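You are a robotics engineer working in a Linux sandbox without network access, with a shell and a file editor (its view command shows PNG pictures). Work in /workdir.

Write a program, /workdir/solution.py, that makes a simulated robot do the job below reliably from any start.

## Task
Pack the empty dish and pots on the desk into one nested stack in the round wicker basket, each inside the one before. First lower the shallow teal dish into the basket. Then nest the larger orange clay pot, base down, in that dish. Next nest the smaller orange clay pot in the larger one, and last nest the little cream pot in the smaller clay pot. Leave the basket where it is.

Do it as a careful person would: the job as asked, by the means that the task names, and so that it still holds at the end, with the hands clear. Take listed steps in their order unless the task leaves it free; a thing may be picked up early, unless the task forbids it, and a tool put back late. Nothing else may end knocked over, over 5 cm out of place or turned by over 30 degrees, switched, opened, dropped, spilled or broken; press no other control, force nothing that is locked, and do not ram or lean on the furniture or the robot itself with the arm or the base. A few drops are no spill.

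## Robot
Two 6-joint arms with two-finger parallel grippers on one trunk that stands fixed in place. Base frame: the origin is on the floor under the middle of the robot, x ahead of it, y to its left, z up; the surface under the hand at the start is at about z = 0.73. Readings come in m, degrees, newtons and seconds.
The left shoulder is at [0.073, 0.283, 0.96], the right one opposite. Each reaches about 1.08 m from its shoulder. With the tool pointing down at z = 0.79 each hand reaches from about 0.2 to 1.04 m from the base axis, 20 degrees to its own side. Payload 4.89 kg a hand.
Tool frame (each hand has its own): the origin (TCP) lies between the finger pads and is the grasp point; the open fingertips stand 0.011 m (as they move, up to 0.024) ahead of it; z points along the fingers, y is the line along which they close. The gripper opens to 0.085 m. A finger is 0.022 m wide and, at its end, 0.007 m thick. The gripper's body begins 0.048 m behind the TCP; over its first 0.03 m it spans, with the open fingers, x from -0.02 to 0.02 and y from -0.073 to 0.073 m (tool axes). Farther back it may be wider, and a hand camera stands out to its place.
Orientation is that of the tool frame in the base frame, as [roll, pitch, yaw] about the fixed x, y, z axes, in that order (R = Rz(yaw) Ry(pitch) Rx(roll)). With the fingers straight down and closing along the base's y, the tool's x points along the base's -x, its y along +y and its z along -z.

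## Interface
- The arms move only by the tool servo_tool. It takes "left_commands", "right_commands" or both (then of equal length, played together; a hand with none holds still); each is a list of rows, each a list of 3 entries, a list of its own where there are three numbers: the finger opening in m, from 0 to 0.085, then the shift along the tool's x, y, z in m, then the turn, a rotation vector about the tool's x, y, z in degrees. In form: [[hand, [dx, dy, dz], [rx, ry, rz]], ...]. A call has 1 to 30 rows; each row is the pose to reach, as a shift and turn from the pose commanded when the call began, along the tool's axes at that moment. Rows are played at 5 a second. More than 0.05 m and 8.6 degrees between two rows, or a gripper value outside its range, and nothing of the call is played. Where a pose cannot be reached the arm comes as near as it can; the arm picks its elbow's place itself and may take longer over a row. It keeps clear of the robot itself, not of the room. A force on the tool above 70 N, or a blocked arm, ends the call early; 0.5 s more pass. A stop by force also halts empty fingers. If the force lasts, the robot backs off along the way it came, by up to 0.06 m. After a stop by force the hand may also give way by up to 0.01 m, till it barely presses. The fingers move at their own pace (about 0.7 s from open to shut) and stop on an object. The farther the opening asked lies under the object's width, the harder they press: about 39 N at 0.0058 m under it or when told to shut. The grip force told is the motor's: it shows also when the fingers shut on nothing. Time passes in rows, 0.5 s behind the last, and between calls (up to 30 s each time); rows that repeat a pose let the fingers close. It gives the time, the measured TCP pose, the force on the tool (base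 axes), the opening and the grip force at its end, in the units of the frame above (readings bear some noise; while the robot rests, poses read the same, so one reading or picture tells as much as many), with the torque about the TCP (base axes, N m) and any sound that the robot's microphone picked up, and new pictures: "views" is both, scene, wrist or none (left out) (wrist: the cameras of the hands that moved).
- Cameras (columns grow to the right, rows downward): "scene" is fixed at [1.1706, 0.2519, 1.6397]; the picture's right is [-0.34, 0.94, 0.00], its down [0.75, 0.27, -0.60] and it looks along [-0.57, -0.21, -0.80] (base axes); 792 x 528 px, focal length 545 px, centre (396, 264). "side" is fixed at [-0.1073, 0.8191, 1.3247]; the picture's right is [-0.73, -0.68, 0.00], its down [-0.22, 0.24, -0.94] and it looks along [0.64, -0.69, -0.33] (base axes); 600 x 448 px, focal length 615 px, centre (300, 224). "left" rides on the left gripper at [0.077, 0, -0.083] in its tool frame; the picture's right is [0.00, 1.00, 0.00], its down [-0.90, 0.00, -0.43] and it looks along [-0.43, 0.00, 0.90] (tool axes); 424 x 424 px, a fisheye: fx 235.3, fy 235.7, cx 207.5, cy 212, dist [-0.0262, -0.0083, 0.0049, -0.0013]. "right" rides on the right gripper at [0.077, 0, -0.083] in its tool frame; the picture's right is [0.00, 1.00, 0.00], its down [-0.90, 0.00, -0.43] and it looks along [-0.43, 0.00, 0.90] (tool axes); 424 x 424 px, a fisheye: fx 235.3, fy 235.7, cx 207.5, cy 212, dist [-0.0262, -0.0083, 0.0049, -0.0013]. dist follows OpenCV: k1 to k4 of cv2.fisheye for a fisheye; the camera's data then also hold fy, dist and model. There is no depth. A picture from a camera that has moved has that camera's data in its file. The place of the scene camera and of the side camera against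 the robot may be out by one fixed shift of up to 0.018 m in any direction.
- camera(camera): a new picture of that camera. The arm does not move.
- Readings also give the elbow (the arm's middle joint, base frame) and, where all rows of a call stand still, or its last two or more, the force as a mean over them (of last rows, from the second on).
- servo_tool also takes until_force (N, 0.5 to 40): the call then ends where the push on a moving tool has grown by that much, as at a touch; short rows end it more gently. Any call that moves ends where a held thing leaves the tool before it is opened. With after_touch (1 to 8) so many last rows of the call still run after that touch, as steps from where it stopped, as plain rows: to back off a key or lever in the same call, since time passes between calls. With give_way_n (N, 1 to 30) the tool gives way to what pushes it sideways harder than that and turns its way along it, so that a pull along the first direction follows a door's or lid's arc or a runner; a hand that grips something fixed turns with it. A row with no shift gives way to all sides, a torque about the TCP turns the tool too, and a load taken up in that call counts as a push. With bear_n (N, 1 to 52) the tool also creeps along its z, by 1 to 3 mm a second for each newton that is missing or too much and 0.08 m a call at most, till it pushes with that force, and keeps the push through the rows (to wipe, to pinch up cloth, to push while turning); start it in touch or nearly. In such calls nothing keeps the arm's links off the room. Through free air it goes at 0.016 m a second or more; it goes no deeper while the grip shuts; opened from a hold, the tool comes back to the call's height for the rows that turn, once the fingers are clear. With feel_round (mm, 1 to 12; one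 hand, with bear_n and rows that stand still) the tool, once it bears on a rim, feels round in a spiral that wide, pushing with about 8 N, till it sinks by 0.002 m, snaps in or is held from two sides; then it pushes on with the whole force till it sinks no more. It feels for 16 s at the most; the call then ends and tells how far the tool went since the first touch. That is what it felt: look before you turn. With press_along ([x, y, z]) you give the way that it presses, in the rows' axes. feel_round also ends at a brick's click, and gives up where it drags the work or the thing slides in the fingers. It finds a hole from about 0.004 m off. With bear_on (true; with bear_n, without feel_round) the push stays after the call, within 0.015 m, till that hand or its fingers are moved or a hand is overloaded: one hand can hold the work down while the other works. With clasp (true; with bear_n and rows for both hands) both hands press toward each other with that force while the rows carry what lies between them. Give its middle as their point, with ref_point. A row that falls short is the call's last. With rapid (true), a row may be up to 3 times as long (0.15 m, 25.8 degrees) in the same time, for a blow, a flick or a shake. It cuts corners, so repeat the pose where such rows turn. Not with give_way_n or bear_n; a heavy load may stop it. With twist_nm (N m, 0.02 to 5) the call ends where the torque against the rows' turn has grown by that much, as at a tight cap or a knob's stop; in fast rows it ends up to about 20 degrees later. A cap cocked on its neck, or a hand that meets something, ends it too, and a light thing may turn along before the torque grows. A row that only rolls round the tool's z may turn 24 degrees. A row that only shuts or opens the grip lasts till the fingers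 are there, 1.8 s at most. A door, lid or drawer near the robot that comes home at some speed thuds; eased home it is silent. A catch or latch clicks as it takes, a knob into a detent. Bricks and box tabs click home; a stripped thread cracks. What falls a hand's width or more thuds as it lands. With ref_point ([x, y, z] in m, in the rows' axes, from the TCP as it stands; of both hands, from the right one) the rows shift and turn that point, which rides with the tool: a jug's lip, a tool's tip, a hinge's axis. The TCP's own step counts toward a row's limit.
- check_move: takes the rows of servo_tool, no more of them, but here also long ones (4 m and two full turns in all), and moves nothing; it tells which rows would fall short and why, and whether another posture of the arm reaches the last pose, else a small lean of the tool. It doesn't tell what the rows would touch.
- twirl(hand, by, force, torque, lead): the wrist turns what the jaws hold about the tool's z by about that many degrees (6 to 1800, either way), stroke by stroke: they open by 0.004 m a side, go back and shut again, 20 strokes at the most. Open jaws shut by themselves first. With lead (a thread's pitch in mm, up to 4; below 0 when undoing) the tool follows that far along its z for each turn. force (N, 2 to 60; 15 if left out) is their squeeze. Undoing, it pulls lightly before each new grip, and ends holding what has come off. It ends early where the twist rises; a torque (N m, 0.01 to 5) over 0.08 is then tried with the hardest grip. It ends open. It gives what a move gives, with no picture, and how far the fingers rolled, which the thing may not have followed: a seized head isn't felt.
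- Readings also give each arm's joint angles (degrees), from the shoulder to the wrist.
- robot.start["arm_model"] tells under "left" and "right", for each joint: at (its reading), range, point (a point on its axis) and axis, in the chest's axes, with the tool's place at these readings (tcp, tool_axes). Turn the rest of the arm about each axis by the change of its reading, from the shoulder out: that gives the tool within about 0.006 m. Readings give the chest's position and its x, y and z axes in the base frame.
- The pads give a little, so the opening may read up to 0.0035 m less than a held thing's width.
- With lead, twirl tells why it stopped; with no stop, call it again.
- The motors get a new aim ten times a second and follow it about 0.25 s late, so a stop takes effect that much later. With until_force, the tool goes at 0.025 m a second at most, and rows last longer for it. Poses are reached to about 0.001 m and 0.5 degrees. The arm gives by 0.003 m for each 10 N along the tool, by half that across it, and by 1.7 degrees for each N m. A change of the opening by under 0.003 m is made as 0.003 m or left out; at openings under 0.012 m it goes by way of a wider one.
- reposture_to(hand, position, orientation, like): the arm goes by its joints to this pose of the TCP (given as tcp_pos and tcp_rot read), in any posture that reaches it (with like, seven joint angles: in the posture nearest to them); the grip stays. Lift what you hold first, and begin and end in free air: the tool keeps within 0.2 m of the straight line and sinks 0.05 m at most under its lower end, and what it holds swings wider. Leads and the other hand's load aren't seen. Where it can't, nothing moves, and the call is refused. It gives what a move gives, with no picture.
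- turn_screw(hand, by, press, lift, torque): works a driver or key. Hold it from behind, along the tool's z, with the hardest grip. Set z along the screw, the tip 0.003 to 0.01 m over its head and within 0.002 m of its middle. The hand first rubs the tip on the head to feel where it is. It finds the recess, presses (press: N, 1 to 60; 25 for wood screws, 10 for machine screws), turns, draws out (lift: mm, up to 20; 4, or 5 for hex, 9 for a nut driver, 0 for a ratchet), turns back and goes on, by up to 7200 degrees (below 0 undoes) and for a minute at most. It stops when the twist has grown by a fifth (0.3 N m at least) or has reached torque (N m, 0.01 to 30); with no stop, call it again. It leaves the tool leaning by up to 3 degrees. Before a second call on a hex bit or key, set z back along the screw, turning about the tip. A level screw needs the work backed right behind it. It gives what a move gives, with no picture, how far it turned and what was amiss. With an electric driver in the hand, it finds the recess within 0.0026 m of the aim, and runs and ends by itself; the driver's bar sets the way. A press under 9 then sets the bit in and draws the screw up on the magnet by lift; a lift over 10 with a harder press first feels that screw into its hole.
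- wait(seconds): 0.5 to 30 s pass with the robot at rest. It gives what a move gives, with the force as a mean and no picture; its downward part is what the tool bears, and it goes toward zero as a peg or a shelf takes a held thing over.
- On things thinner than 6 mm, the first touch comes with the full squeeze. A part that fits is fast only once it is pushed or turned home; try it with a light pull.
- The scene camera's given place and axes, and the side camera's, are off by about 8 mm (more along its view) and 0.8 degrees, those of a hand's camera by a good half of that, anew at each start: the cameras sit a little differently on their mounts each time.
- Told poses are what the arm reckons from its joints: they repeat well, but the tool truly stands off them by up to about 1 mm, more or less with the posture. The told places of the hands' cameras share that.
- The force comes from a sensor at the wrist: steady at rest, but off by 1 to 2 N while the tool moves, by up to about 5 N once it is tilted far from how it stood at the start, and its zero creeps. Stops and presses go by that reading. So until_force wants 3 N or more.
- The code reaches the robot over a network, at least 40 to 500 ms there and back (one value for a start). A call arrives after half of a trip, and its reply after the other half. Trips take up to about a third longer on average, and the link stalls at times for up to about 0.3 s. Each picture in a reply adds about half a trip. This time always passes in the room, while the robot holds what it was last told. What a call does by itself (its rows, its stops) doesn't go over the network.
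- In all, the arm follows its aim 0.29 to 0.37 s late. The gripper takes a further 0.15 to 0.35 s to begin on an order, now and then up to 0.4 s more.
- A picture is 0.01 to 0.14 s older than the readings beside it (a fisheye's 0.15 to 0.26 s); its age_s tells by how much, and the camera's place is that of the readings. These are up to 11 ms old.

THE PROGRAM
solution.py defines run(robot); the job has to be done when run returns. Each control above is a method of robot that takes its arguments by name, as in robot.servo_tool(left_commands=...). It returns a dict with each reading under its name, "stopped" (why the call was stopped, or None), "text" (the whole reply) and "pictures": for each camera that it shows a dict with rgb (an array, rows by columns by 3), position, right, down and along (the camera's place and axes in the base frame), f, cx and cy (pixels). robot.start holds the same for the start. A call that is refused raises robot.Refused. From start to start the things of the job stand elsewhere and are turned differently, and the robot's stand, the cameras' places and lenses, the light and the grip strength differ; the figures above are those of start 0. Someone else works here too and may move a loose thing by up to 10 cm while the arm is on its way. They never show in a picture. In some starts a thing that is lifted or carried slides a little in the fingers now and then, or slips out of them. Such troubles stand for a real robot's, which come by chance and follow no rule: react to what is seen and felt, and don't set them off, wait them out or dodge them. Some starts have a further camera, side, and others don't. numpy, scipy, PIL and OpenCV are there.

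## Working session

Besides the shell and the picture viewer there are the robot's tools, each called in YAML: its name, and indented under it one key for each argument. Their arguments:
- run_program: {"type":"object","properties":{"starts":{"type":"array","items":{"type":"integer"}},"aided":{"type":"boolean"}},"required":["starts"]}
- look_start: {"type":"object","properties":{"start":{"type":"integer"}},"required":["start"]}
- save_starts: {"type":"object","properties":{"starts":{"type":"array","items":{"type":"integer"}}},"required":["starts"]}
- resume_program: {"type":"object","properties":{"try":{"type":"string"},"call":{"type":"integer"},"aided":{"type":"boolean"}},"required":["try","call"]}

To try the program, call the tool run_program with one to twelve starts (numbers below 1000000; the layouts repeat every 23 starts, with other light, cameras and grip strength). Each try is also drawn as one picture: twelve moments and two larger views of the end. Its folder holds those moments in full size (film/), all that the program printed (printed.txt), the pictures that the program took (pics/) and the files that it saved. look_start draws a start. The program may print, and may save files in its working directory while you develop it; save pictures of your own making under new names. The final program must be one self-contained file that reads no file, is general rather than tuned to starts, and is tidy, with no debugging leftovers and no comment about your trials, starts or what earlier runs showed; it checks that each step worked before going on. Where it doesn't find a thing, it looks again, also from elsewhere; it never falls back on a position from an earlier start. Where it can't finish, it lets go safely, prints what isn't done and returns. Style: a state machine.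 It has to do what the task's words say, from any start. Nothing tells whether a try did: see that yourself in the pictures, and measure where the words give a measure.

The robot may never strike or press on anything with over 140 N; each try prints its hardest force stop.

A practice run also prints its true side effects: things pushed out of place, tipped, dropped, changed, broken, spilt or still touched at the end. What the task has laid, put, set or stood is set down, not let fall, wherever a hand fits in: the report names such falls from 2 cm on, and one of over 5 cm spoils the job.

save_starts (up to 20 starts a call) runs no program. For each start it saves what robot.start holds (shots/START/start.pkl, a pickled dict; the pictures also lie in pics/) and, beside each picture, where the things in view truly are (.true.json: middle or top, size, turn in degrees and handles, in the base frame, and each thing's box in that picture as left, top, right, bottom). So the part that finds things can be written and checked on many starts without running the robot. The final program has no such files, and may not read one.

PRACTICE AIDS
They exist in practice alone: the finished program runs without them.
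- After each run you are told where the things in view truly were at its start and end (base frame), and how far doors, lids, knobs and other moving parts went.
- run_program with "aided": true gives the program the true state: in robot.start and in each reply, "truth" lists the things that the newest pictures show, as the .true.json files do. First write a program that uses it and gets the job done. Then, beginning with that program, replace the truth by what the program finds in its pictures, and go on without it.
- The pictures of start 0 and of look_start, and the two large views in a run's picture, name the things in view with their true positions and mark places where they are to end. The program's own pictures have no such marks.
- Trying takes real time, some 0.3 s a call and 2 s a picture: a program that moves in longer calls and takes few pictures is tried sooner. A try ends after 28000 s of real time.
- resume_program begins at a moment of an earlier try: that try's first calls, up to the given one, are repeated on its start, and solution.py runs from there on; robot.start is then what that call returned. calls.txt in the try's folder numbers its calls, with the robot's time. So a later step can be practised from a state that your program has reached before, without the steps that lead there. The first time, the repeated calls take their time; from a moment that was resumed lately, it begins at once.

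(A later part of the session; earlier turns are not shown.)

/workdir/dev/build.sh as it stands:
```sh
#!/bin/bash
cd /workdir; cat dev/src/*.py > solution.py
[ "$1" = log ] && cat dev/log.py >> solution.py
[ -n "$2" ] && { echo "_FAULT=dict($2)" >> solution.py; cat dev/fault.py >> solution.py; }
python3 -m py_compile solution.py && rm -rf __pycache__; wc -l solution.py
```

run_program:
  starts: [152,153,154,155,156,157]
  aided: true

```text
start 152: the program ran to its end; ended at 365 s after 163 calls; force stops 0; side effects: none; picture: runs/029_start152/film.png
truly, at the start (base frame, m): sorting dish middle [0.669, 0.258, 0.748], turned -73.0 degrees; wicker pot middle [0.775, -0.088, 0.766], turned -103.0 degrees; clay flower pot middle [0.61, -0.18, 0.781], turned -90.0 degrees; clay flower pot middle [0.654, 0.415, 0.771], turned -96.0 degrees; brush pot middle [0.67, 0.053, 0.765], turned 92.0 degrees; printer scan key middle [0.857, 0.338, 0.922], slid to -0.0 (shut 0.0, open 0.002); printer copy key middle [0.857, 0.374, 0.922], slid to -0.0 (shut 0.0, open 0.002); printer power key middle [0.857, 0.41, 0.922], slid to -0.0 (shut 0.0, open 0.002); pencil case middle [0.61, -0.39, 0.759]; computer mouse middle [0.779, -0.224, 0.747], turned -86.0 degrees
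truly, at the end (base frame, m): sorting dish middle [0.776, -0.086, 0.753], turned -112.0 degrees; wicker pot middle [0.776, -0.086, 0.765], turned -105.0 degrees; clay flower pot middle [0.776, -0.087, 0.801], turned -134.0 degrees; clay flower pot middle [0.777, -0.089, 0.808], turned -158.0 degrees; brush pot middle [0.777, -0.089, 0.809], turned 84.0 degrees; pencil case middle [0.61, -0.39, 0.759]; jotter middle [0.68, -0.605, 0.749], turned -89.0 degrees; diary middle [0.68, -0.605, 0.736], turned -91.0 degrees
truly, parts that move: printer scan key slides from 0 (shut) to 2 (open) mm: -0 at the start, -0 to -0 on the way, -0 at the end; printer copy key slides from 0 (shut) to 2 (open) mm: -0 at the start, -0 to -0 on the way, -0 at the end; printer power key slides from 0 (shut) to 2 (open) mm: -0 at the start, -0 to -0 on the way, -0 at the end; ink hatch turns from 0 (shut) to 95 (open) degrees: -0 at the start, -0 to -0 on the way, -0 at the end; printer output flap turns from 0 (shut) to 90 (open) degrees: 0 at the start, 0 to 0 on the way, 0 at the end; keyboard space key slides from 0 (shut) to 2 (open) mm: -0 at the start, -0 to -0 on the way, -0 at the end; keyboard z key slides from 0 (shut) to 2 (open) mm: -0 at the start, -0 to -0 on the way, -0 at the end; keyboard save key slides from 0 (shut) to 2 (open) mm: -0 at the start, -0 to -0 on the way, -0 at the end

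start 153: the program ran to its end; ended at 359 s after 163 calls; force stops 0; side effects: none; picture: runs/029_start153/film.png
truly, at the start (base frame, m): sorting dish middle [0.759, 0.231, 0.748], turned -101.0 degrees; wicker pot middle [0.818, 0.063, 0.766], turned 165.0 degrees; clay flower pot middle [0.687, -0.12, 0.781], turned -20.0 degrees; clay flower pot middle [0.688, 0.398, 0.771], turned -110.0 degrees; brush pot middle [0.645, 0.078, 0.765], turned -49.0 degrees; printer power key middle [0.907, 0.46, 0.922], slid to -0.0 (shut 0.0, open 0.002); printer copy key middle [0.907, 0.424, 0.922], slid to -0.0 (shut 0.0, open 0.002); printer scan key middle [0.907, 0.388, 0.922], slid to -0.0 (shut 0.0, open 0.002); pencil case middle [0.66, -0.34, 0.759]; printer output flap middle [0.886, 0.585, 0.814], turned to 0.0 degrees (shut 0.0, open 90.0); computer mouse middle [0.829, -0.174, 0.747], turned -86.0 degrees; ink hatch middle [0.996, 0.415, 0.936], turned to -0.0 degrees (shut 0.0, open 95.0)
truly, at the end (base frame, m): sorting dish middle [0.818, 0.058, 0.753], turned -64.0 degrees; wicker pot middle [0.817, 0.057, 0.766], turned 165.0 degrees; clay flower pot middle [0.818, 0.059, 0.801], turned -23.0 degrees; clay flower pot middle [0.818, 0.059, 0.798], turned 157.0 degrees; brush pot middle [0.819, 0.059, 0.799], turned -51.0 degrees; pencil case middle [0.66, -0.34, 0.759]
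truly, parts that move: printer power key slides from 0 (shut) to 2 (open) mm: -0 at the start, -0 to -0 on the way, -0 at the end; printer copy key slides from 0 (shut) to 2 (open) mm: -0 at the start, -0 to -0 on the way, -0 at the end; printer scan key slides from 0 (shut) to 2 (open) mm: -0 at the start, -0 to -0 on the way, -0 at the end; printer output flap turns from 0 (shut) to 90 (open) degrees: 0 at the start, 0 to 0 on the way, 0 at the end; ink hatch turns from 0 (shut) to 95 (open) degrees: -0 at the start, -0 to -0 on the way, -0 at the end; keyboard space key slides from 0 (shut) to 2 (open) mm: -0 at the start, -0 to -0 on the way, -0 at the end; keyboard save key slides from 0 (shut) to 2 (open) mm: -0 at the start, -0 to -0 on the way, -0 at the end; keyboard z key slides from 0 (shut) to 2 (open) mm: -0 at the start, -0 to -0 on the way, -0 at the end

start 154: the program ran to its end; ended at 277 s after 136 calls; force stops 0; side effects: none; picture: runs/029_start154/film.png
truly, at the start (base frame, m): sorting dish middle [0.723, 0.174, 0.748], turned -166.0 degrees; wicker pot middle [0.75, 0.0, 0.766], turned -90.0 degrees; clay flower pot middle [0.593, -0.021, 0.781], turned 15.0 degrees; clay flower pot middle [0.623, 0.34, 0.771], turned -18.0 degrees; brush pot middle [0.729, -0.118, 0.765], turned 140.0 degrees; printer power key middle [0.857, 0.41, 0.922], slid to -0.0 (shut 0.0, open 0.002); printer copy key middle [0.857, 0.374, 0.922], slid to -0.0 (shut 0.0, open 0.002); printer scan key middle [0.857, 0.338, 0.922], slid to -0.0 (shut 0.0, open 0.002); ink hatch middle [0.946, 0.365, 0.936], turned to -0.0 degrees (shut 0.0, open 95.0); printer output flap middle [0.836, 0.535, 0.814], turned to 0.0 degrees (shut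 0.0, open 90.0); computer mouse middle [0.779, -0.224, 0.747], turned -86.0 degrees; pencil case middle [0.61, -0.39, 0.759]; water bill middle [0.992, 0.604, 0.936], its own corners [[0.887, 0.455, 0.936], [1.097, 0.455, 0.936], [1.097, 0.752, 0.936], [0.887, 0.752, 0.936]], 100% lying open; scanner lid middle [0.992, 0.604, 0.929], turned to -0.0 degrees (shut 0.0, open 80.0)
truly, at the end (base frame, m): sorting dish middle [0.749, 0.005, 0.753], turned 159.0 degrees; wicker pot middle [0.748, 0.004, 0.766], turned -90.0 degrees; clay flower pot middle [0.751, 0.006, 0.801], turned 37.0 degrees; clay flower pot middle [0.75, 0.005, 0.797], turned -143.0 degrees; brush pot middle [0.751, 0.005, 0.799], turned 97.0 degrees; pencil case middle [0.61, -0.39, 0.759]; jotter middle [0.68, -0.605, 0.749], turned -89.0 degrees; diary middle [0.68, -0.605, 0.736], turned -91.0 degrees
truly, parts that move: printer power key slides from 0 (shut) to 2 (open) mm: -0 at the start, -0 to -0 on the way, -0 at the end; printer copy key slides from 0 (shut) to 2 (open) mm: -0 at the start, -0 to -0 on the way, -0 at the end; printer scan key slides from 0 (shut) to 2 (open) mm: -0 at the start, -0 to -0 on the way, -0 at the end; ink hatch turns from 0 (shut) to 95 (open) degrees: -0 at the start, -0 to -0 on the way, -0 at the end; printer output flap turns from 0 (shut) to 90 (open) degrees: 0 at the start, 0 to 0 on the way, 0 at the end; scanner lid turns from 0 (shut) to 80 (open) degrees: -0 at the start, -0 to -0 on the way, -0 at the end; keyboard space key slides from 0 (shut) to 2 (open) mm: -0 at the start, -0 to -0 on the way, -0 at the end; keyboard z key slides from 0 (shut) to 2 (open) mm: -0 at the start, -0 to -0 on the way, -0 at the end

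start 155: the program ran to its end; ended at 399 s after 179 calls; force stops 0; side effects: none; picture: runs/029_start155/film.png
truly, at the start (base frame, m): sorting dish middle [0.762, 0.332, 0.748], turned -164.0 degrees; wicker pot middle [0.905, -0.043, 0.766], turned 46.0 degrees; clay flower pot middle [0.716, -0.201, 0.781], turned 160.0 degrees; clay flower pot middle [0.69, 0.2, 0.771], turned -90.0 degrees; brush pot middle [0.793, 0.128, 0.765], turned 132.0 degrees; printer power key middle [0.957, 0.41, 0.922], slid to -0.0 (shut 0.0, open 0.002); printer copy key middle [0.957, 0.374, 0.922], slid to -0.0 (shut 0.0, open 0.002); printer scan key middle [0.957, 0.338, 0.922], slid to -0.0 (shut 0.0, open 0.002); printer output flap middle [0.936, 0.535, 0.814], turned to 0.0 degrees (shut 0.0, open 90.0); ink hatch middle [1.046, 0.365, 0.936], turned to -0.0 degrees (shut 0.0, open 95.0); pencil case middle [0.71, -0.39, 0.759]
truly, at the end (base frame, m): sorting dish middle [0.903, -0.034, 0.753], turned -158.0 degrees; wicker pot middle [0.902, -0.035, 0.766], turned 46.0 degrees; clay flower pot middle [0.904, -0.035, 0.801], turned 167.0 degrees; clay flower pot middle [0.904, -0.035, 0.798], turned -148.0 degrees; brush pot middle [0.904, -0.036, 0.799], turned 124.0 degrees; pencil case middle [0.71, -0.39, 0.759]
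truly, parts that move: printer power key slides from 0 (shut) to 2 (open) mm: -0 at the start, -0 to -0 on the way, -0 at the end; printer copy key slides from 0 (shut) to 2 (open) mm: -0 at the start, -0 to -0 on the way, -0 at the end; printer scan key slides from 0 (shut) to 2 (open) mm: -0 at the start, -0 to -0 on the way, -0 at the end; printer output flap turns from 0 (shut) to 90 (open) degrees: 0 at the start, 0 to 0 on the way, 0 at the end; ink hatch turns from 0 (shut) to 95 (open) degrees: -0 at the start, -0 to -0 on the way, -0 at the end; keyboard mail key slides from 0 (shut) to 2 (open) mm: -0 at the start, -0 to -0 on the way, -0 at the end; keyboard print key slides from 0 (shut) to 2 (open) mm: -0 at the start, -0 to -0 on the way, -0 at the end; keyboard space key slides from 0 (shut) to 2 (open) mm: -0 at the start, -0 to -0 on the way, -0 at the end

start 156: the program ran to its end; ended at 415 s after 160 calls; force stops 0; side effects: none; picture: runs/029_start156/film.png
truly, at the start (base frame, m): sorting dish middle [0.738, 0.308, 0.748], turned 73.0 degrees; wicker pot middle [0.777, 0.005, 0.766], turned 135.0 degrees; clay flower pot middle [0.644, -0.171, 0.781], turned 89.0 degrees; clay flower pot middle [0.608, 0.17, 0.771], turned 85.0 degrees; brush pot middle [0.595, 0.058, 0.765], turned -92.0 degrees; printer copy key middle [0.857, 0.374, 0.922], slid to -0.0 (shut 0.0, open 0.002); printer power key middle [0.857, 0.41, 0.922], slid to -0.0 (shut 0.0, open 0.002); printer scan key middle [0.857, 0.338, 0.922], slid to -0.0 (shut 0.0, open 0.002); ink hatch middle [0.946, 0.365, 0.936], turned to -0.0 degrees (shut 0.0, open 95.0); printer output flap middle [0.836, 0.535, 0.814], turned to 0.0 degrees (shut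 0.0, open 90.0); computer mouse middle [0.779, -0.224, 0.747], turned -86.0 degrees; pencil case middle [0.61, -0.39, 0.759]; water bill middle [0.992, 0.604, 0.936], its own corners [[0.887, 0.455, 0.936], [1.097, 0.455, 0.936], [1.097, 0.752, 0.936], [0.887, 0.752, 0.936]], 100% lying open; scanner lid middle [0.992, 0.604, 0.929], turned to -0.0 degrees (shut 0.0, open 80.0); all-in-one printer middle [1.004, 0.535, 0.882], turned -90.0 degrees
truly, at the end (base frame, m): sorting dish middle [0.777, 0.004, 0.753], turned 28.0 degrees; wicker pot middle [0.777, 0.004, 0.766], turned 134.0 degrees; clay flower pot middle [0.778, 0.003, 0.801], turned 130.0 degrees; clay flower pot middle [0.778, 0.005, 0.808], turned -34.0 degrees; brush pot middle [0.777, 0.005, 0.809], turned -95.0 degrees; pencil case middle [0.61, -0.39, 0.759]; jotter middle [0.68, -0.605, 0.749], turned -89.0 degrees
truly, parts that move: printer copy key slides from 0 (shut) to 2 (open) mm: -0 at the start, -0 to -0 on the way, -0 at the end; printer power key slides from 0 (shut) to 2 (open) mm: -0 at the start, -0 to -0 on the way, -0 at the end; printer scan key slides from 0 (shut) to 2 (open) mm: -0 at the start, -0 to -0 on the way, -0 at the end; ink hatch turns from 0 (shut) to 95 (open) degrees: -0 at the start, -0 to -0 on the way, -0 at the end; printer output flap turns from 0 (shut) to 90 (open) degrees: 0 at the start, 0 to 0 on the way, 0 at the end; scanner lid turns from 0 (shut) to 80 (open) degrees: -0 at the start, -0 to -0 on the way, -0 at the end; keyboard space key slides from 0 (shut) to 2 (open) mm: -0 at the start, -0 to -0 on the way, -0 at the end; keyboard save key slides from 0 (shut) to 2 (open) mm: -0 at the start, -0 to -0 on the way, -0 at the end

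start 157: the program ran to its end; ended at 334 s after 159 calls; force stops 0; side effects: none; picture: runs/029_start157/film.png
truly, at the start (base frame, m): sorting dish middle [0.771, 0.196, 0.748], turned 97.0 degrees; wicker pot middle [0.863, -0.087, 0.766], turned -3.0 degrees; clay flower pot middle [0.704, -0.087, 0.781], turned 87.0 degrees; clay flower pot middle [0.697, 0.329, 0.771], turned -178.0 degrees; brush pot middle [0.613, 0.039, 0.765], turned -2.0 degrees; printer power key middle [0.907, 0.41, 0.922], slid to -0.0 (shut 0.0, open 0.002); printer copy key middle [0.907, 0.374, 0.922], slid to -0.0 (shut 0.0, open 0.002); printer scan key middle [0.907, 0.338, 0.922], slid to -0.0 (shut 0.0, open 0.002); printer output flap middle [0.886, 0.535, 0.814], turned to 0.0 degrees (shut 0.0, open 90.0); ink hatch middle [0.996, 0.365, 0.936], turned to -0.0 degrees (shut 0.0, open 95.0); pencil case middle [0.66, -0.39, 0.759]; computer mouse middle [0.829, -0.224, 0.747], turned -86.0 degrees
truly, at the end (base frame, m): sorting dish middle [0.862, -0.09, 0.753], turned 99.0 degrees; wicker pot middle [0.862, -0.091, 0.766], turned -3.0 degrees; clay flower pot middle [0.862, -0.091, 0.801], turned 69.0 degrees; clay flower pot middle [0.863, -0.089, 0.808], turned 123.0 degrees; brush pot middle [0.863, -0.089, 0.809], turned -77.0 degrees; pencil case middle [0.66, -0.39, 0.759]
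truly, parts that move: printer power key slides from 0 (shut) to 2 (open) mm: -0 at the start, -0 to -0 on the way, -0 at the end; printer copy key slides from 0 (shut) to 2 (open) mm: -0 at the start, -0 to -0 on the way, -0 at the end; printer scan key slides from 0 (shut) to 2 (open) mm: -0 at the start, -0 to -0 on the way, -0 at the end; printer output flap turns from 0 (shut) to 90 (open) degrees: 0 at the start, 0 to 0 on the way, 0 at the end; ink hatch turns from 0 (shut) to 95 (open) degrees: -0 at the start, -0 to -0 on the way, -0 at the end; keyboard space key slides from 0 (shut) to 2 (open) mm: -0 at the start, -0 to -0 on the way, -0 at the end; keyboard save key slides from 0 (shut) to 2 (open) mm: -0 at the start, -0 to -0 on the way, -0 at the end; keyboard z key slides from 0 (shut) to 2 (open) mm: -0 at the start, -0 to -0 on the way, -0 at the end
```

```bash
cd /workdir; python3 dev/summ.py 029; tail -5 solution.py; wc -l solution.py
```

```text
029_start152 ['163', '364.8'] D14/t0 L1/t0 S23/t1 C24/t1 end 0/0/1/1/1 | aim:L:3:q0.19 aim:S:2:q0.65
       teal dish: it has been moved
       FAULT stack D 1.8
       teal dish: the stack has been moved
       FAULT drop L
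       larger clay pot: the larger clay pot is not seen where it should be
       FAULT topple S 0.0
       FAULT stack S 1.8
       smaller clay pot: the stack has been moved
029_start153 ['163', '358.8'] D15/t0 L0/t1 S39/t1 C20/t1 end 0/0/1/1/1 | aim:B:1:q0.40 aim:L:77:q0.03
       FAULT stack D 0.4
       teal dish: the stack has been moved
       FAULT drop L
       larger clay pot: it has been moved
       FAULT topple S 0.0
       FAULT stack S 2.6
       smaller clay pot: the larger clay pot is not seen where it should be
029_start154 ['136', '277.1'] D14/t0 L0/t2 S41/t4 C22/t5 end 0/0/5/5/5 | aim:B:1:q0.33 aim:L:3:q0.56
       FAULT stack D 5.2
       teal dish: the stack has been moved
       FAULT drop L
       FAULT topple S 0.1
       FAULT stack S 0.2
       smaller clay pot: the stack has been moved
029_start155 ['179', '398.6'] D14/t0 L0/t1 S40/t2 C23/t2 end 0/0/2/2/2 | approach:D:2:q0.42 check:B:6:q0.83 aim:L:82:q0.00
       teal dish: it has been moved
       FAULT stack D 5.5
       teal dish: it did not get there
       FAULT drop L
       FAULT topple S 0.0
       smaller clay pot: the smaller clay pot is not seen where it should be
       FAULT stack S 3.5
       smaller clay pot: the larger clay pot is not seen where it should be
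029_start156 ['160', '415.3'] D14/t0 L0/t0 S32/t2 C22/t2 end 0/0/1/2/2 | aim:L:3:q0.26
       FAULT stack D 3.6
       teal dish: the stack has been moved
       FAULT drop L
       larger clay pot: the larger clay pot is not seen where it should be
       FAULT topple S 0.0
       FAULT stack S 0.9
       smaller clay pot: the stack has been moved
029_start157 ['159', '334.4'] D14/t0 L0/t1 S31/t1 C15/t1 end 0/0/1/1/1 | aim:L:87:q0.11 approach:C:1:q0.65
       FAULT stack D 1.5
       teal dish: the stack has been moved
       FAULT drop L
       FAULT topple S 0.0
       FAULT stack S 3.0
       smaller clay pot: the larger clay pot is not seen where it should be
        arm,(clear,before,after),cost=j.planner.push(fake); j.use(arm); j.travel(clear,0); arm.feel(before); arm.feel(shift(*-0.023*way)@after,force=6); arm.move(clear)
        arm.move(shift(*(j.places[BASKET]-clear)[:2,3])@clear); ok=j.eyes.follow(j.eyes.look(arm),LARGE)
        print('FAULT lean',k,round(np.degrees(ang)),ok,'est',round(j.lean()),'true',j.robot.T[LARGE]['tilt'],'cost',round(cost,1))
    return _select(j)
Job.select=_fselect
1520 solution.py
```

```bash
cd /workdir; dev/build.sh; cp -r dev/src dev/src_029; grep -n -i -E "truth|open\(|pickle|fault|_log|debug" solution.py; tail -4 solution.py; md5sum solution.py
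```

```text
1376 solution.py
914:        faults = np.maximum(0, [0.006 - spare, -gap, -over_desk, (roll - 140) / 1000]).sum(0)
915:        return cost + BLOCKED * ((faults > 0) + 10 * faults)
966:        return min(plans, key=lambda plan: plan.cost, default=None)


def run(robot):
    Job(robot).run()
32a19951349f43c1e221dacb7618661e  solution.py
```

run_program:
  starts: [200,201,202,203,204,205,206,207,208,209,210,211]

```text
start 200: the program ran to its end; ended at 196 s after 88 calls; force stops 0; side effects: none; picture: runs/030_start200/film.png
truly, at the start (base frame, m): sorting dish middle [0.723, 0.174, 0.748], turned -166.0 degrees; wicker pot middle [0.75, 0.0, 0.766], turned -90.0 degrees; clay flower pot middle [0.593, -0.021, 0.781], turned 16.0 degrees; clay flower pot middle [0.623, 0.34, 0.771], turned -18.0 degrees; brush pot middle [0.729, -0.118, 0.765], turned 140.0 degrees; printer scan key middle [0.857, 0.338, 0.922], slid to -0.0 (shut 0.0, open 0.002); printer copy key middle [0.857, 0.374, 0.922], slid to -0.0 (shut 0.0, open 0.002); printer power key middle [0.857, 0.41, 0.922], slid to -0.0 (shut 0.0, open 0.002)
truly, at the end (base frame, m): sorting dish middle [0.751, 0.001, 0.753], turned 158.0 degrees; wicker pot middle [0.75, 0.001, 0.766], turned -90.0 degrees; clay flower pot middle [0.751, 0.001, 0.801], turned 26.0 degrees; clay flower pot middle [0.753, 0.001, 0.808], turned -46.0 degrees; brush pot middle [0.754, 0.002, 0.809], turned 97.0 degrees; pencil case middle [0.61, -0.39, 0.759]; jotter middle [0.68, -0.605, 0.749], turned -89.0 degrees; diary middle [0.68, -0.605, 0.736], turned -91.0 degrees
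truly, parts that move: printer scan key slides from 0 (shut) to 2 (open) mm: -0 at the start, -0 to -0 on the way, -0 at the end; printer copy key slides from 0 (shut) to 2 (open) mm: -0 at the start, -0 to -0 on the way, -0 at the end; printer power key slides from 0 (shut) to 2 (open) mm: -0 at the start, -0 to -0 on the way, -0 at the end; ink hatch turns from 0 (shut) to 95 (open) degrees: -0 at the start, -0 to -0 on the way, -0 at the end; printer output flap turns from 0 (shut) to 90 (open) degrees: 0 at the start, 0 to 0 on the way, 0 at the end; keyboard space key slides from 0 (shut) to 2 (open) mm: -0 at the start, -0 to -0 on the way, -0 at the end; keyboard z key slides from 0 (shut) to 2 (open) mm: -0 at the start, -0 to -0 on the way, -0 at the end; keyboard save key slides from 0 (shut) to 2 (open) mm: -0 at the start, -0 to -0 on the way, -0 at the end
All are nested in the basket.

start 201: the program ran to its end; ended at 208 s after 99 calls; force stops 0; side effects: none; picture: runs/030_start201/film.png
truly, at the start (base frame, m): sorting dish middle [0.762, 0.332, 0.748], turned -164.0 degrees; wicker pot middle [0.905, -0.043, 0.766], turned 46.0 degrees; clay flower pot middle [0.716, -0.201, 0.781], turned 160.0 degrees; clay flower pot middle [0.69, 0.2, 0.771], turned -90.0 degrees; brush pot middle [0.793, 0.128, 0.765], turned 132.0 degrees
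truly, at the end (base frame, m): sorting dish middle [0.904, -0.038, 0.753], turned -169.0 degrees; wicker pot middle [0.905, -0.039, 0.766], turned 46.0 degrees; clay flower pot middle [0.905, -0.037, 0.801], turned 165.0 degrees; clay flower pot middle [0.904, -0.035, 0.807], turned -142.0 degrees; brush pot middle [0.905, -0.036, 0.808], turned 116.0 degrees; pencil case middle [0.71, -0.39, 0.759]
truly, parts that move: printer scan key slides from 0 (shut) to 2 (open) mm: -0 at the start, -0 to -0 on the way, -0 at the end; printer copy key slides from 0 (shut) to 2 (open) mm: -0 at the start, -0 to -0 on the way, -0 at the end; printer power key slides from 0 (shut) to 2 (open) mm: -0 at the start, -0 to -0 on the way, -0 at the end; ink hatch turns from 0 (shut) to 95 (open) degrees: -0 at the start, -0 to -0 on the way, -0 at the end; printer output flap turns from 0 (shut) to 90 (open) degrees: 0 at the start, 0 to 0 on the way, 0 at the end; keyboard mail key slides from 0 (shut) to 2 (open) mm: -0 at the start, -0 to -0 on the way, -0 at the end; keyboard print key slides from 0 (shut) to 2 (open) mm: -0 at the start, -0 to -0 on the way, -0 at the end; keyboard space key slides from 0 (shut) to 2 (open) mm: -0 at the start, -0 to -0 on the way, -0 at the end
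cream pot: it is not in the fingers
All are nested in the basket.

start 202: the program ran to its end; ended at 211 s after 99 calls; force stops 0; side effects: none; picture: runs/030_start202/film.png
truly, at the start (base frame, m): sorting dish middle [0.738, 0.308, 0.748], turned 73.0 degrees; wicker pot middle [0.777, 0.005, 0.766], turned 135.0 degrees; clay flower pot middle [0.644, -0.171, 0.781], turned 89.0 degrees; clay flower pot middle [0.608, 0.17, 0.771], turned 85.0 degrees; brush pot middle [0.595, 0.058, 0.765], turned -92.0 degrees; printer scan key middle [0.857, 0.338, 0.922], slid to -0.0 (shut 0.0, open 0.002); printer copy key middle [0.857, 0.374, 0.922], slid to -0.0 (shut 0.0, open 0.002); printer power key middle [0.857, 0.41, 0.922], slid to -0.0 (shut 0.0, open 0.002); ink hatch middle [0.946, 0.365, 0.936], turned to -0.0 degrees (shut 0.0, open 95.0); computer mouse middle [0.779, -0.224, 0.747], turned -86.0 degrees; pencil case middle [0.61, -0.39, 0.759]; printer output flap middle [0.836, 0.535, 0.814], turned to 0.0 degrees (shut 0.0, open 90.0)
truly, at the end (base frame, m): sorting dish middle [0.779, 0.01, 0.753], turned 29.0 degrees; wicker pot middle [0.779, 0.011, 0.766], turned 134.0 degrees; clay flower pot middle [0.781, 0.011, 0.801], turned 96.0 degrees; clay flower pot middle [0.78, 0.011, 0.798], turned 96.0 degrees; brush pot middle [0.781, 0.011, 0.799], turned -92.0 degrees; pencil case middle [0.61, -0.39, 0.759]; jotter middle [0.68, -0.605, 0.749], turned -89.0 degrees; diary middle [0.68, -0.605, 0.736], turned -91.0 degrees
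truly, parts that move: printer scan key slides from 0 (shut) to 2 (open) mm: -0 at the start, -0 to -0 on the way, -0 at the end; printer copy key slides from 0 (shut) to 2 (open) mm: -0 at the start, -0 to -0 on the way, -0 at the end; printer power key slides from 0 (shut) to 2 (open) mm: -0 at the start, -0 to -0 on the way, -0 at the end; ink hatch turns from 0 (shut) to 95 (open) degrees: -0 at the start, -0 to -0 on the way, -0 at the end; printer output flap turns from 0 (shut) to 90 (open) degrees: 0 at the start, 0 to 0 on the way, 0 at the end; keyboard space key slides from 0 (shut) to 2 (open) mm: -0 at the start, -0 to -0 on the way, -0 at the end; keyboard z key slides from 0 (shut) to 2 (open) mm: -0 at the start, -0 to -0 on the way, -0 at the end; keyboard save key slides from 0 (shut) to 2 (open) mm: -0 at the start, -0 to -0 on the way, -0 at the end
larger clay pot: the larger clay pot is not seen where it should be
All are nested in the basket.

start 203: the program ran to its end; ended at 193 s after 88 calls; force stops 0; side effects: none; picture: runs/030_start203/film.png
truly, at the start (base frame, m): sorting dish middle [0.771, 0.196, 0.748], turned 97.0 degrees; wicker pot middle [0.863, -0.087, 0.766], turned -3.0 degrees; clay flower pot middle [0.704, -0.087, 0.781], turned 87.0 degrees; clay flower pot middle [0.697, 0.329, 0.771], turned -178.0 degrees; brush pot middle [0.613, 0.039, 0.765], turned -2.0 degrees; printer scan key middle [0.907, 0.338, 0.922], slid to -0.0 (shut 0.0, open 0.002); printer copy key middle [0.907, 0.374, 0.922], slid to -0.0 (shut 0.0, open 0.002); printer power key middle [0.907, 0.41, 0.922], slid to -0.0 (shut 0.0, open 0.002); ink hatch middle [0.996, 0.365, 0.936], turned to -0.0 degrees (shut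 0.0, open 95.0); pencil case middle [0.66, -0.39, 0.759]; printer output flap middle [0.886, 0.535, 0.814], turned to 0.0 degrees (shut 0.0, open 90.0); computer mouse middle [0.829, -0.224, 0.747], turned -86.0 degrees
truly, at the end (base frame, m): sorting dish middle [0.863, -0.088, 0.753], turned 94.0 degrees; wicker pot middle [0.863, -0.089, 0.766], turned -3.0 degrees; clay flower pot middle [0.863, -0.087, 0.801], turned 68.0 degrees; clay flower pot middle [0.861, -0.088, 0.808], turned -168.0 degrees; brush pot middle [0.861, -0.088, 0.809], turned -27.0 degrees; pencil case middle [0.66, -0.39, 0.759]
truly, parts that move: printer scan key slides from 0 (shut) to 2 (open) mm: -0 at the start, -0 to -0 on the way, -0 at the end; printer copy key slides from 0 (shut) to 2 (open) mm: -0 at the start, -0 to -0 on the way, -0 at the end; printer power key slides from 0 (shut) to 2 (open) mm: -0 at the start, -0 to -0 on the way, -0 at the end; ink hatch turns from 0 (shut) to 95 (open) degrees: -0 at the start, -0 to -0 on the way, -0 at the end; printer output flap turns from 0 (shut) to 90 (open) degrees: 0 at the start, 0 to 0 on the way, 0 at the end; keyboard space key slides from 0 (shut) to 2 (open) mm: -0 at the start, -0 to -0 on the way, -0 at the end; keyboard save key slides from 0 (shut) to 2 (open) mm: -0 at the start, -0 to -0 on the way, -0 at the end; keyboard z key slides from 0 (shut) to 2 (open) mm: -0 at the start, -0 to -0 on the way, -0 at the end
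All are nested in the basket.

start 204: the program ran to its end; ended at 197 s after 87 calls; force stops 0; side effects: none; picture: runs/030_start204/film.png
truly, at the start (base frame, m): sorting dish middle [0.954, 0.189, 0.748], turned -66.0 degrees; wicker pot middle [0.905, -0.008, 0.766], turned -27.0 degrees; clay flower pot middle [0.698, -0.143, 0.781], turned -162.0 degrees; clay flower pot middle [0.796, 0.274, 0.771], turned -15.0 degrees; brush pot middle [0.763, 0.14, 0.765], turned 26.0 degrees; pencil case middle [0.71, -0.39, 0.759]; printer scan key middle [0.957, 0.338, 0.922], slid to -0.0 (shut 0.0, open 0.002); printer copy key middle [0.957, 0.374, 0.922], slid to -0.0 (shut 0.0, open 0.002)
truly, at the end (base frame, m): sorting dish middle [0.901, -0.012, 0.753], turned -92.0 degrees; wicker pot middle [0.901, -0.012, 0.766], turned -26.0 degrees; clay flower pot middle [0.901, -0.009, 0.801], turned -178.0 degrees; clay flower pot middle [0.901, -0.01, 0.797], turned 3.0 degrees; brush pot middle [0.902, -0.01, 0.799], turned 14.0 degrees; pencil case middle [0.71, -0.39, 0.759]
truly, parts that move: printer scan key slides from 0 (shut) to 2 (open) mm: -0 at the start, -0 to -0 on the way, -0 at the end; printer copy key slides from 0 (shut) to 2 (open) mm: -0 at the start, -0 to -0 on the way, -0 at the end; printer power key slides from 0 (shut) to 2 (open) mm: -0 at the start, -0 to -0 on the way, -0 at the end; ink hatch turns from 0 (shut) to 95 (open) degrees: -0 at the start, -0 to -0 on the way, -0 at the end; printer output flap turns from 0 (shut) to 90 (open) degrees: 0 at the start, 0 to 0 on the way, 0 at the end; keyboard mail key slides from 0 (shut) to 2 (open) mm: -0 at the start, -0 to -0 on the way,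 -0 at the end; keyboard print key slides from 0 (shut) to 2 (open) mm: -0 at the start, -0 to -0 on the way, -0 at the end; keyboard space key slides from 0 (shut) to 2 (open) mm: -0 at the start, -0 to -0 on the way, -0 at the end
All are nested in the basket.

start 205: the program ran to its end; ended at 213 s after 92 calls; force stops 0; side effects: none; picture: runs/030_start205/film.png
truly, at the start (base frame, m): sorting dish middle [0.972, 0.189, 0.748], turned -8.0 degrees; wicker pot middle [0.864, -0.085, 0.766], turned 16.0 degrees; clay flower pot middle [0.686, -0.166, 0.781], turned 173.0 degrees; clay flower pot middle [0.689, 0.353, 0.771], turned 50.0 degrees; brush pot middle [0.686, -0.002, 0.765], turned 129.0 degrees; pencil case middle [0.66, -0.39, 0.759]; computer mouse middle [0.829, -0.224, 0.747], turned -86.0 degrees
truly, at the end (base frame, m): sorting dish middle [0.865, -0.084, 0.753], turned 26.0 degrees; wicker pot middle [0.865, -0.086, 0.766], turned 15.0 degrees; clay flower pot middle [0.865, -0.082, 0.801], turned 178.0 degrees; clay flower pot middle [0.865, -0.082, 0.797], turned -2.0 degrees; brush pot middle [0.865, -0.082, 0.799], turned 119.0 degrees; pencil case middle [0.66, -0.39, 0.759]
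truly, parts that move: printer scan key slides from 0 (shut) to 2 (open) mm: -0 at the start, -0 to -0 on the way, -0 at the end; printer copy key slides from 0 (shut) to 2 (open) mm: -0 at the start, -0 to -0 on the way, -0 at the end; printer power key slides from 0 (shut) to 2 (open) mm: -0 at the start, -0 to -0 on the way, -0 at the end; ink hatch turns from 0 (shut) to 95 (open) degrees: -0 at the start, -0 to -0 on the way, -0 at the end; printer output flap turns from 0 (shut) to 90 (open) degrees: 0 at the start, 0 to 0 on the way, 0 at the end; keyboard space key slides from 0 (shut) to 2 (open) mm: -0 at the start, -0 to -0 on the way, -0 at the end; keyboard save key slides from 0 (shut) to 2 (open) mm: -0 at the start, -0 to -0 on the way, -0 at the end; keyboard z key slides from 0 (shut) to 2 (open) mm: -0 at the start, -0 to -0 on the way, -0 at the end
teal dish: it has been moved
All are nested in the basket.

start 206: the program ran to its end; ended at 196 s after 90 calls; force stops 0; side effects: none; picture: runs/030_start206/film.png
truly, at the start (base frame, m): sorting dish middle [0.738, 0.226, 0.748], turned -19.0 degrees; wicker pot middle [0.894, -0.099, 0.766], turned 80.0 degrees; clay flower pot middle [0.704, -0.168, 0.781], turned 28.0 degrees; clay flower pot middle [0.773, 0.375, 0.771], turned -163.0 degrees; brush pot middle [0.742, 0.064, 0.765], turned 144.0 degrees; printer scan key middle [0.957, 0.288, 0.922], slid to -0.0 (shut 0.0, open 0.002); printer copy key middle [0.957, 0.324, 0.922], slid to -0.0 (shut 0.0, open 0.002)
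truly, at the end (base frame, m): sorting dish middle [0.887, -0.094, 0.753], turned -29.0 degrees; wicker pot middle [0.887, -0.095, 0.766], turned 81.0 degrees; clay flower pot middle [0.888, -0.094, 0.801], turned 23.0 degrees; clay flower pot middle [0.888, -0.094, 0.808], turned 122.0 degrees; brush pot middle [0.889, -0.094, 0.809], turned 131.0 degrees; pencil case middle [0.71, -0.44, 0.759]
truly, parts that move: printer scan key slides from 0 (shut) to 2 (open) mm: -0 at the start, -0 to -0 on the way, -0 at the end; printer copy key slides from 0 (shut) to 2 (open) mm: -0 at the start, -0 to -0 on the way, -0 at the end; printer power key slides from 0 (shut) to 2 (open) mm: -0 at the start, -0 to -0 on the way, -0 at the end; ink hatch turns from 0 (shut) to 95 (open) degrees: -0 at the start, -0 to -0 on the way, -0 at the end; printer output flap turns from 0 (shut) to 90 (open) degrees: 0 at the start, 0 to 0 on the way, 0 at the end; keyboard print key slides from 0 (shut) to 2 (open) mm: -0 at the start, -0 to -0 on the way, -0 at the end; keyboard save key slides from 0 (shut) to 2 (open) mm: -0 at the start, -0 to -0 on the way, -0 at the end; keyboard space key slides from 0 (shut) to 2 (open) mm: -0 at the start, -0 to -0 on the way, -0 at the end
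All are nested in the basket.

start 207: the program ran to its end; ended at 179 s after 89 calls; force stops 0; side effects: none; picture: runs/030_start207/film.png
truly, at the start (base frame, m): sorting dish middle [0.95, 0.045, 0.748], turned -78.0 degrees; wicker pot middle [0.775, 0.009, 0.766], turned -17.0 degrees; clay flower pot middle [0.674, -0.217, 0.781], turned 142.0 degrees; clay flower pot middle [0.754, 0.307, 0.771], turned -131.0 degrees; brush pot middle [0.617, -0.037, 0.765], turned 177.0 degrees; printer scan key middle [0.907, 0.338, 0.922], slid to -0.0 (shut 0.0, open 0.002); printer copy key middle [0.907, 0.374, 0.922], slid to -0.0 (shut 0.0, open 0.002); printer power key middle [0.907, 0.41, 0.922], slid to -0.0 (shut 0.0, open 0.002); pencil case middle [0.66, -0.39, 0.759]; ink hatch middle [0.996, 0.365, 0.936], turned to -0.0 degrees (shut 0.0, open 95.0); computer mouse middle [0.829, -0.224, 0.747], turned -86.0 degrees; printer output flap middle [0.886, 0.535, 0.814], turned to 0.0 degrees (shut 0.0, open 90.0)
truly, at the end (base frame, m): sorting dish middle [0.777, 0.015, 0.753], turned -152.0 degrees; wicker pot middle [0.777, 0.016, 0.766], turned -20.0 degrees; clay flower pot middle [0.778, 0.014, 0.801], turned 158.0 degrees; clay flower pot middle [0.778, 0.014, 0.798], turned -157.0 degrees; brush pot middle [0.777, 0.015, 0.799], turned -169.0 degrees; pencil case middle [0.66, -0.39, 0.759]
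truly, parts that move: printer scan key slides from 0 (shut) to 2 (open) mm: -0 at the start, -0 to -0 on the way, -0 at the end; printer copy key slides from 0 (shut) to 2 (open) mm: -0 at the start, -0 to -0 on the way, -0 at the end; printer power key slides from 0 (shut) to 2 (open) mm: -0 at the start, -0 to -0 on the way, -0 at the end; ink hatch turns from 0 (shut) to 95 (open) degrees: -0 at the start, -0 to -0 on the way, -0 at the end; printer output flap turns from 0 (shut) to 90 (open) degrees: 0 at the start, 0 to 0 on the way, 0 at the end; keyboard space key slides from 0 (shut) to 2 (open) mm: -0 at the start, -0 to -0 on the way, -0 at the end; keyboard save key slides from 0 (shut) to 2 (open) mm: -0 at the start, -0 to -0 on the way, -0 at the end; keyboard z key slides from 0 (shut) to 2 (open) mm: -0 at the start, -0 to -0 on the way, -0 at the end
teal dish: it has been moved
All are nested in the basket.

start 208: the program ran to its end; ended at 229 s after 95 calls; force stops 0; side effects: none; picture: runs/030_start208/film.png
truly, at the start (base frame, m): sorting dish middle [0.789, 0.41, 0.748], turned 59.0 degrees; wicker pot middle [0.903, -0.078, 0.766], turned 175.0 degrees; clay flower pot middle [0.66, -0.18, 0.781], turned -90.0 degrees; clay flower pot middle [0.713, 0.175, 0.771], turned -7.0 degrees; brush pot middle [0.629, 0.062, 0.765], turned -18.0 degrees; printer scan key middle [0.907, 0.338, 0.922], slid to -0.0 (shut 0.0, open 0.002)
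truly, at the end (base frame, m): sorting dish middle [0.903, -0.078, 0.753], turned 45.0 degrees; wicker pot middle [0.903, -0.077, 0.766], turned 175.0 degrees; clay flower pot middle [0.903, -0.077, 0.801], turned -79.0 degrees; clay flower pot middle [0.904, -0.076, 0.808], turned -43.0 degrees; brush pot middle [0.904, -0.076, 0.809], turned -31.0 degrees; pencil case middle [0.66, -0.39, 0.759]
truly, parts that move: printer scan key slides from 0 (shut) to 2 (open) mm: -0 at the start, -0 to -0 on the way, -0 at the end; printer copy key slides from 0 (shut) to 2 (open) mm: -0 at the start, -0 to -0 on the way, -0 at the end; printer power key slides from 0 (shut) to 2 (open) mm: -0 at the start, -0 to -0 on the way, -0 at the end; ink hatch turns from 0 (shut) to 95 (open) degrees: -0 at the start, -0 to -0 on the way, -0 at the end; printer output flap turns from 0 (shut) to 90 (open) degrees: 0 at the start, 0 to 0 on the way, 0 at the end; keyboard space key slides from 0 (shut) to 2 (open) mm: -0 at the start, -0 to -0 on the way, -0 at the end; keyboard save key slides from 0 (shut) to 2 (open) mm: -0 at the start, -0 to -0 on the way, -0 at the end; keyboard z key slides from 0 (shut) to 2 (open) mm: -0 at the start, -0 to -0 on the way, -0 at the end
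teal dish: it has been moved
All are nested in the basket.

start 209: the program ran to its end; ended at 182 s after 86 calls; force stops 0; side effects: none; picture: runs/030_start209/film.png
truly, at the start (base frame, m): sorting dish middle [0.842, 0.082, 0.748], turned -178.0 degrees; wicker pot middle [0.886, -0.09, 0.766], turned 52.0 degrees; clay flower pot middle [0.66, -0.23, 0.781], turned -90.0 degrees; clay flower pot middle [0.647, 0.126, 0.771], turned -19.0 degrees; brush pot middle [0.682, -0.059, 0.765], turned 98.0 degrees; pencil case middle [0.66, -0.44, 0.759]; computer mouse middle [0.829, -0.274, 0.747], turned -86.0 degrees; printer scan key middle [0.907, 0.288, 0.922], slid to -0.0 (shut 0.0, open 0.002); printer copy key middle [0.907, 0.324, 0.922], slid to -0.0 (shut 0.0, open 0.002); printer power key middle [0.907, 0.36, 0.922], slid to -0.0 (shut 0.0, open 0.002)
truly, at the end (base frame, m): sorting dish middle [0.886, -0.092, 0.753], turned -148.0 degrees; wicker pot middle [0.887, -0.092, 0.766], turned 53.0 degrees; clay flower pot middle [0.887, -0.091, 0.801], turned -77.0 degrees; clay flower pot middle [0.886, -0.088, 0.808], turned -66.0 degrees; brush pot middle [0.886, -0.088, 0.809], turned 83.0 degrees; pencil case middle [0.66, -0.44, 0.759]
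truly, parts that move: printer scan key slides from 0 (shut) to 2 (open) mm: -0 at the start, -0 to -0 on the way, -0 at the end; printer copy key slides from 0 (shut) to 2 (open) mm: -0 at the start, -0 to -0 on the way, -0 at the end; printer power key slides from 0 (shut) to 2 (open) mm: -0 at the start, -0 to -0 on the way, -0 at the end; ink hatch turns from 0 (shut) to 95 (open) degrees: -0 at the start, -0 to -0 on the way, -0 at the end; printer output flap turns from 0 (shut) to 90 (open) degrees: 0 at the start, 0 to 0 on the way, 0 at the end; keyboard space key slides from 0 (shut) to 2 (open) mm: -0 at the start, -0 to -0 on the way, -0 at the end; keyboard z key slides from 0 (shut) to 2 (open) mm: -0 at the start, -0 to -0 on the way, -0 at the end; keyboard print key slides from 0 (shut) to 2 (open) mm: -0 at the start, -0 to -0 on the way, -0 at the end
All are nested in the basket.

start 210: the program ran to its end; ended at 232 s after 87 calls; force stops 0; side effects: none; picture: runs/030_start210/film.png
truly, at the start (base frame, m): sorting dish middle [0.866, 0.177, 0.748], turned 85.0 degrees; wicker pot middle [0.756, 0.0, 0.766], turned -71.0 degrees; clay flower pot middle [0.663, -0.196, 0.781], turned -63.0 degrees; clay flower pot middle [0.743, 0.372, 0.771], turned 107.0 degrees; brush pot middle [0.616, 0.099, 0.765], turned 106.0 degrees; computer mouse middle [0.829, -0.224, 0.747], turned -86.0 degrees; pencil case middle [0.66, -0.39, 0.759]; printer scan key middle [0.907, 0.338, 0.922], slid to -0.0 (shut 0.0, open 0.002)
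truly, at the end (base frame, m): sorting dish middle [0.756, 0.0, 0.753], turned 19.0 degrees; wicker pot middle [0.755, 0.001, 0.766], turned -70.0 degrees; clay flower pot middle [0.757, 0.002, 0.801], turned -44.0 degrees; clay flower pot middle [0.757, 0.002, 0.798], turned 91.0 degrees; brush pot middle [0.757, 0.002, 0.799], turned 115.0 degrees; pencil case middle [0.66, -0.39, 0.759]
truly, parts that move: printer scan key slides from 0 (shut) to 2 (open) mm: -0 at the start, -0 to -0 on the way, -0 at the end; printer copy key slides from 0 (shut) to 2 (open) mm: -0 at the start, -0 to -0 on the way, -0 at the end; printer power key slides from 0 (shut) to 2 (open) mm: -0 at the start, -0 to -0 on the way, -0 at the end; ink hatch turns from 0 (shut) to 95 (open) degrees: -0 at the start, -0 to -0 on the way, -0 at the end; printer output flap turns from 0 (shut) to 90 (open) degrees: 0 at the start, 0 to 0 on the way, 0 at the end; keyboard space key slides from 0 (shut) to 2 (open) mm: -0 at the start, -0 to -0 on the way, -0 at the end; keyboard save key slides from 0 (shut) to 2 (open) mm: -0 at the start, -0 to -0 on the way, -0 at the end; keyboard z key slides from 0 (shut) to 2 (open) mm: -0 at the start, -0 to -0 on the way, -0 at the end
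All are nested in the basket.

start 211: the program ran to its end; ended at 202 s after 86 calls; force stops 0; side effects: none; picture: runs/030_start211/film.png
truly, at the start (base frame, m): sorting dish middle [1.011, 0.158, 0.748], turned -120.0 degrees; wicker pot middle [0.889, -0.051, 0.766], turned -170.0 degrees; clay flower pot middle [0.726, -0.222, 0.781], turned -84.0 degrees; clay flower pot middle [0.726, 0.177, 0.771], turned 12.0 degrees; brush pot middle [0.692, 0.036, 0.765], turned -65.0 degrees; printer scan key middle [0.957, 0.288, 0.922], slid to -0.0 (shut 0.0, open 0.002); printer copy key middle [0.957, 0.324, 0.922], slid to -0.0 (shut 0.0, open 0.002); printer power key middle [0.957, 0.36, 0.922], slid to -0.0 (shut 0.0, open 0.002); pencil case middle [0.71, -0.44, 0.759]; ink hatch middle [1.046, 0.315, 0.936], turned to -0.0 degrees (shut 0.0, open 95.0); printer output flap middle [0.936, 0.485, 0.814], turned to 0.0 degrees (shut 0.0, open 90.0)
truly, at the end (base frame, m): sorting dish middle [0.886, -0.057, 0.753], turned -129.0 degrees; wicker pot middle [0.886, -0.057, 0.766], turned -168.0 degrees; clay flower pot middle [0.887, -0.056, 0.801], turned -88.0 degrees; clay flower pot middle [0.887, -0.053, 0.808], turned -24.0 degrees; brush pot middle [0.887, -0.053, 0.809], turned -76.0 degrees; pencil case middle [0.71, -0.44, 0.759]
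truly, parts that move: printer scan key slides from 0 (shut) to 2 (open) mm: -0 at the start, -0 to -0 on the way, -0 at the end; printer copy key slides from 0 (shut) to 2 (open) mm: -0 at the start, -0 to -0 on the way, -0 at the end; printer power key slides from 0 (shut) to 2 (open) mm: -0 at the start, -0 to -0 on the way, -0 at the end; ink hatch turns from 0 (shut) to 95 (open) degrees: -0 at the start, -0 to -0 on the way, -0 at the end; printer output flap turns from 0 (shut) to 90 (open) degrees: 0 at the start, 0 to 0 on the way, 0 at the end; keyboard print key slides from 0 (shut) to 2 (open) mm: -0 at the start, -0 to -0 on the way, -0 at the end; keyboard save key slides from 0 (shut) to 2 (open) mm: -0 at the start, -0 to -0 on the way, -0 at the end; keyboard space key slides from 0 (shut) to 2 (open) mm: -0 at the start, -0 to -0 on the way, -0 at the end
All are nested in the basket.
```

View /workdir/runs/030_start201/film.png

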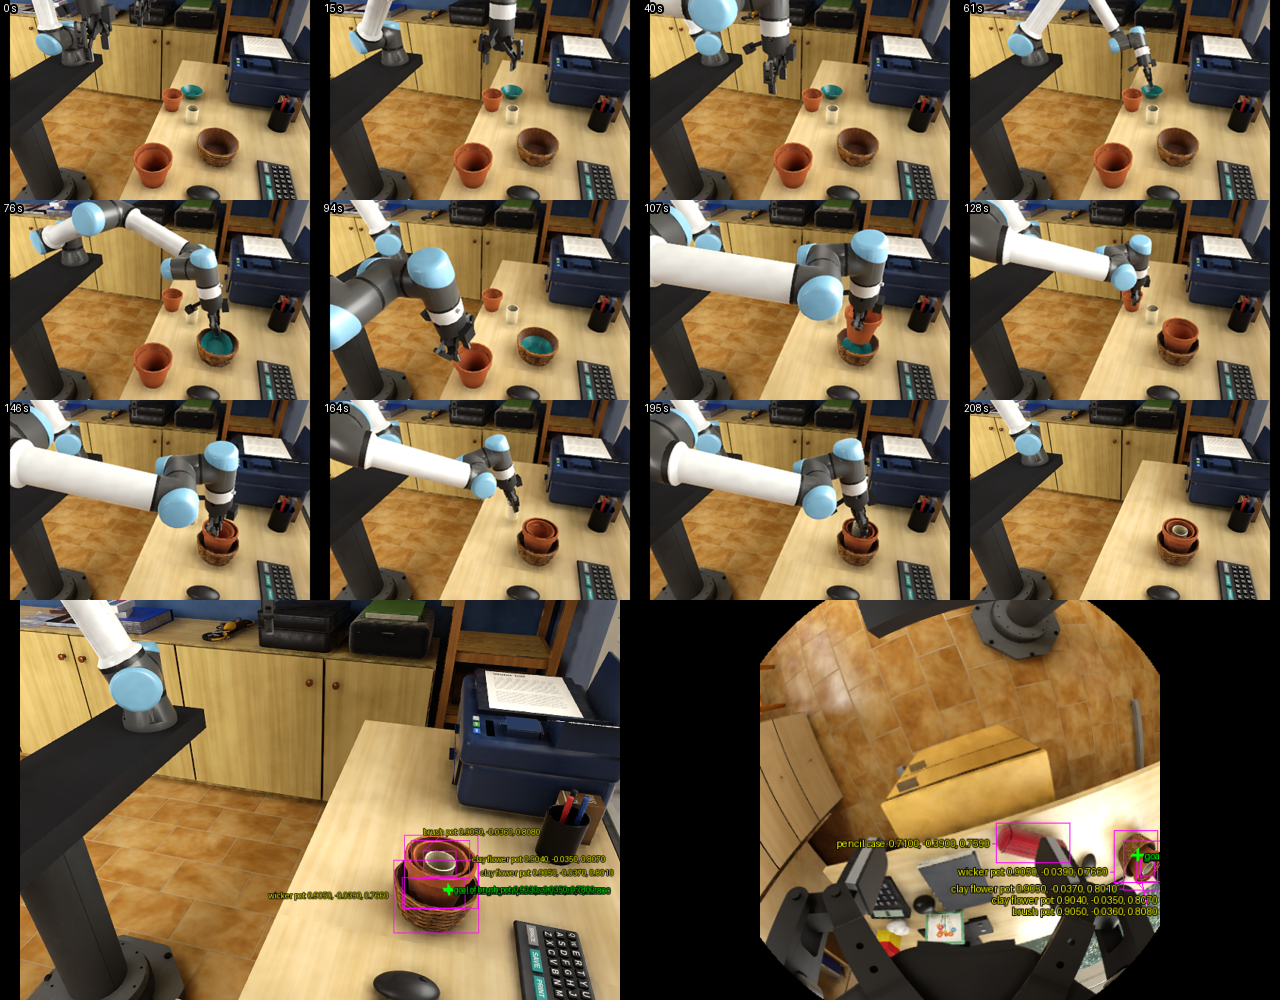

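```bash
cd /workdir; ls runs/030_start201 runs/030_start201/film; tail -32 runs/030_start201/calls.txt | cut -c1-220; ls runs/030_start201/pics | tail -12
```

```text
runs/030_start201:
calls.txt
film
film.png
pics
printed.txt
solution.py

runs/030_start201/film:
00_0s.png
01_15s.png
02_40s.png
03_61s.png
04_76s.png
05_94s.png
06_107s.png
07_128s.png
08_146s.png
09_164s.png
10_195s.png
11_208s.png
68 150.0 s servo_tool
69 150.1 s camera
70 155.3 s servo_tool
71 155.4 s camera
72 157.1 s servo_tool
73 157.2 s camera
74 159.7 s servo_tool
75 162.1 s servo_tool
76 164.1 s servo_tool
77 164.3 s camera
78 166.2 s servo_tool
79 168.6 s servo_tool
80 171.2 s servo_tool
81 172.8 s servo_tool
82 172.9 s camera
83 176.2 s servo_tool
84 176.4 s camera
85 178.1 s servo_tool
86 178.2 s camera
87 180.5 s servo_tool
88 182.8 s servo_tool
89 184.8 s servo_tool
90 185.0 s camera
91 189.3 s servo_tool
92 189.5 s camera
93 191.0 s servo_tool
94 194.8 s servo_tool
95 197.0 s servo_tool
96 199.6 s servo_tool
97 201.2 s servo_tool
98 201.3 s camera
99 207.8 s servo_tool
103_right.json
103_right.png
106_right.json
106_right.png
108_right.json
108_right.png
113_right.json
113_right.png
115_right.json
115_right.png
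122_right.json
122_right.png
```

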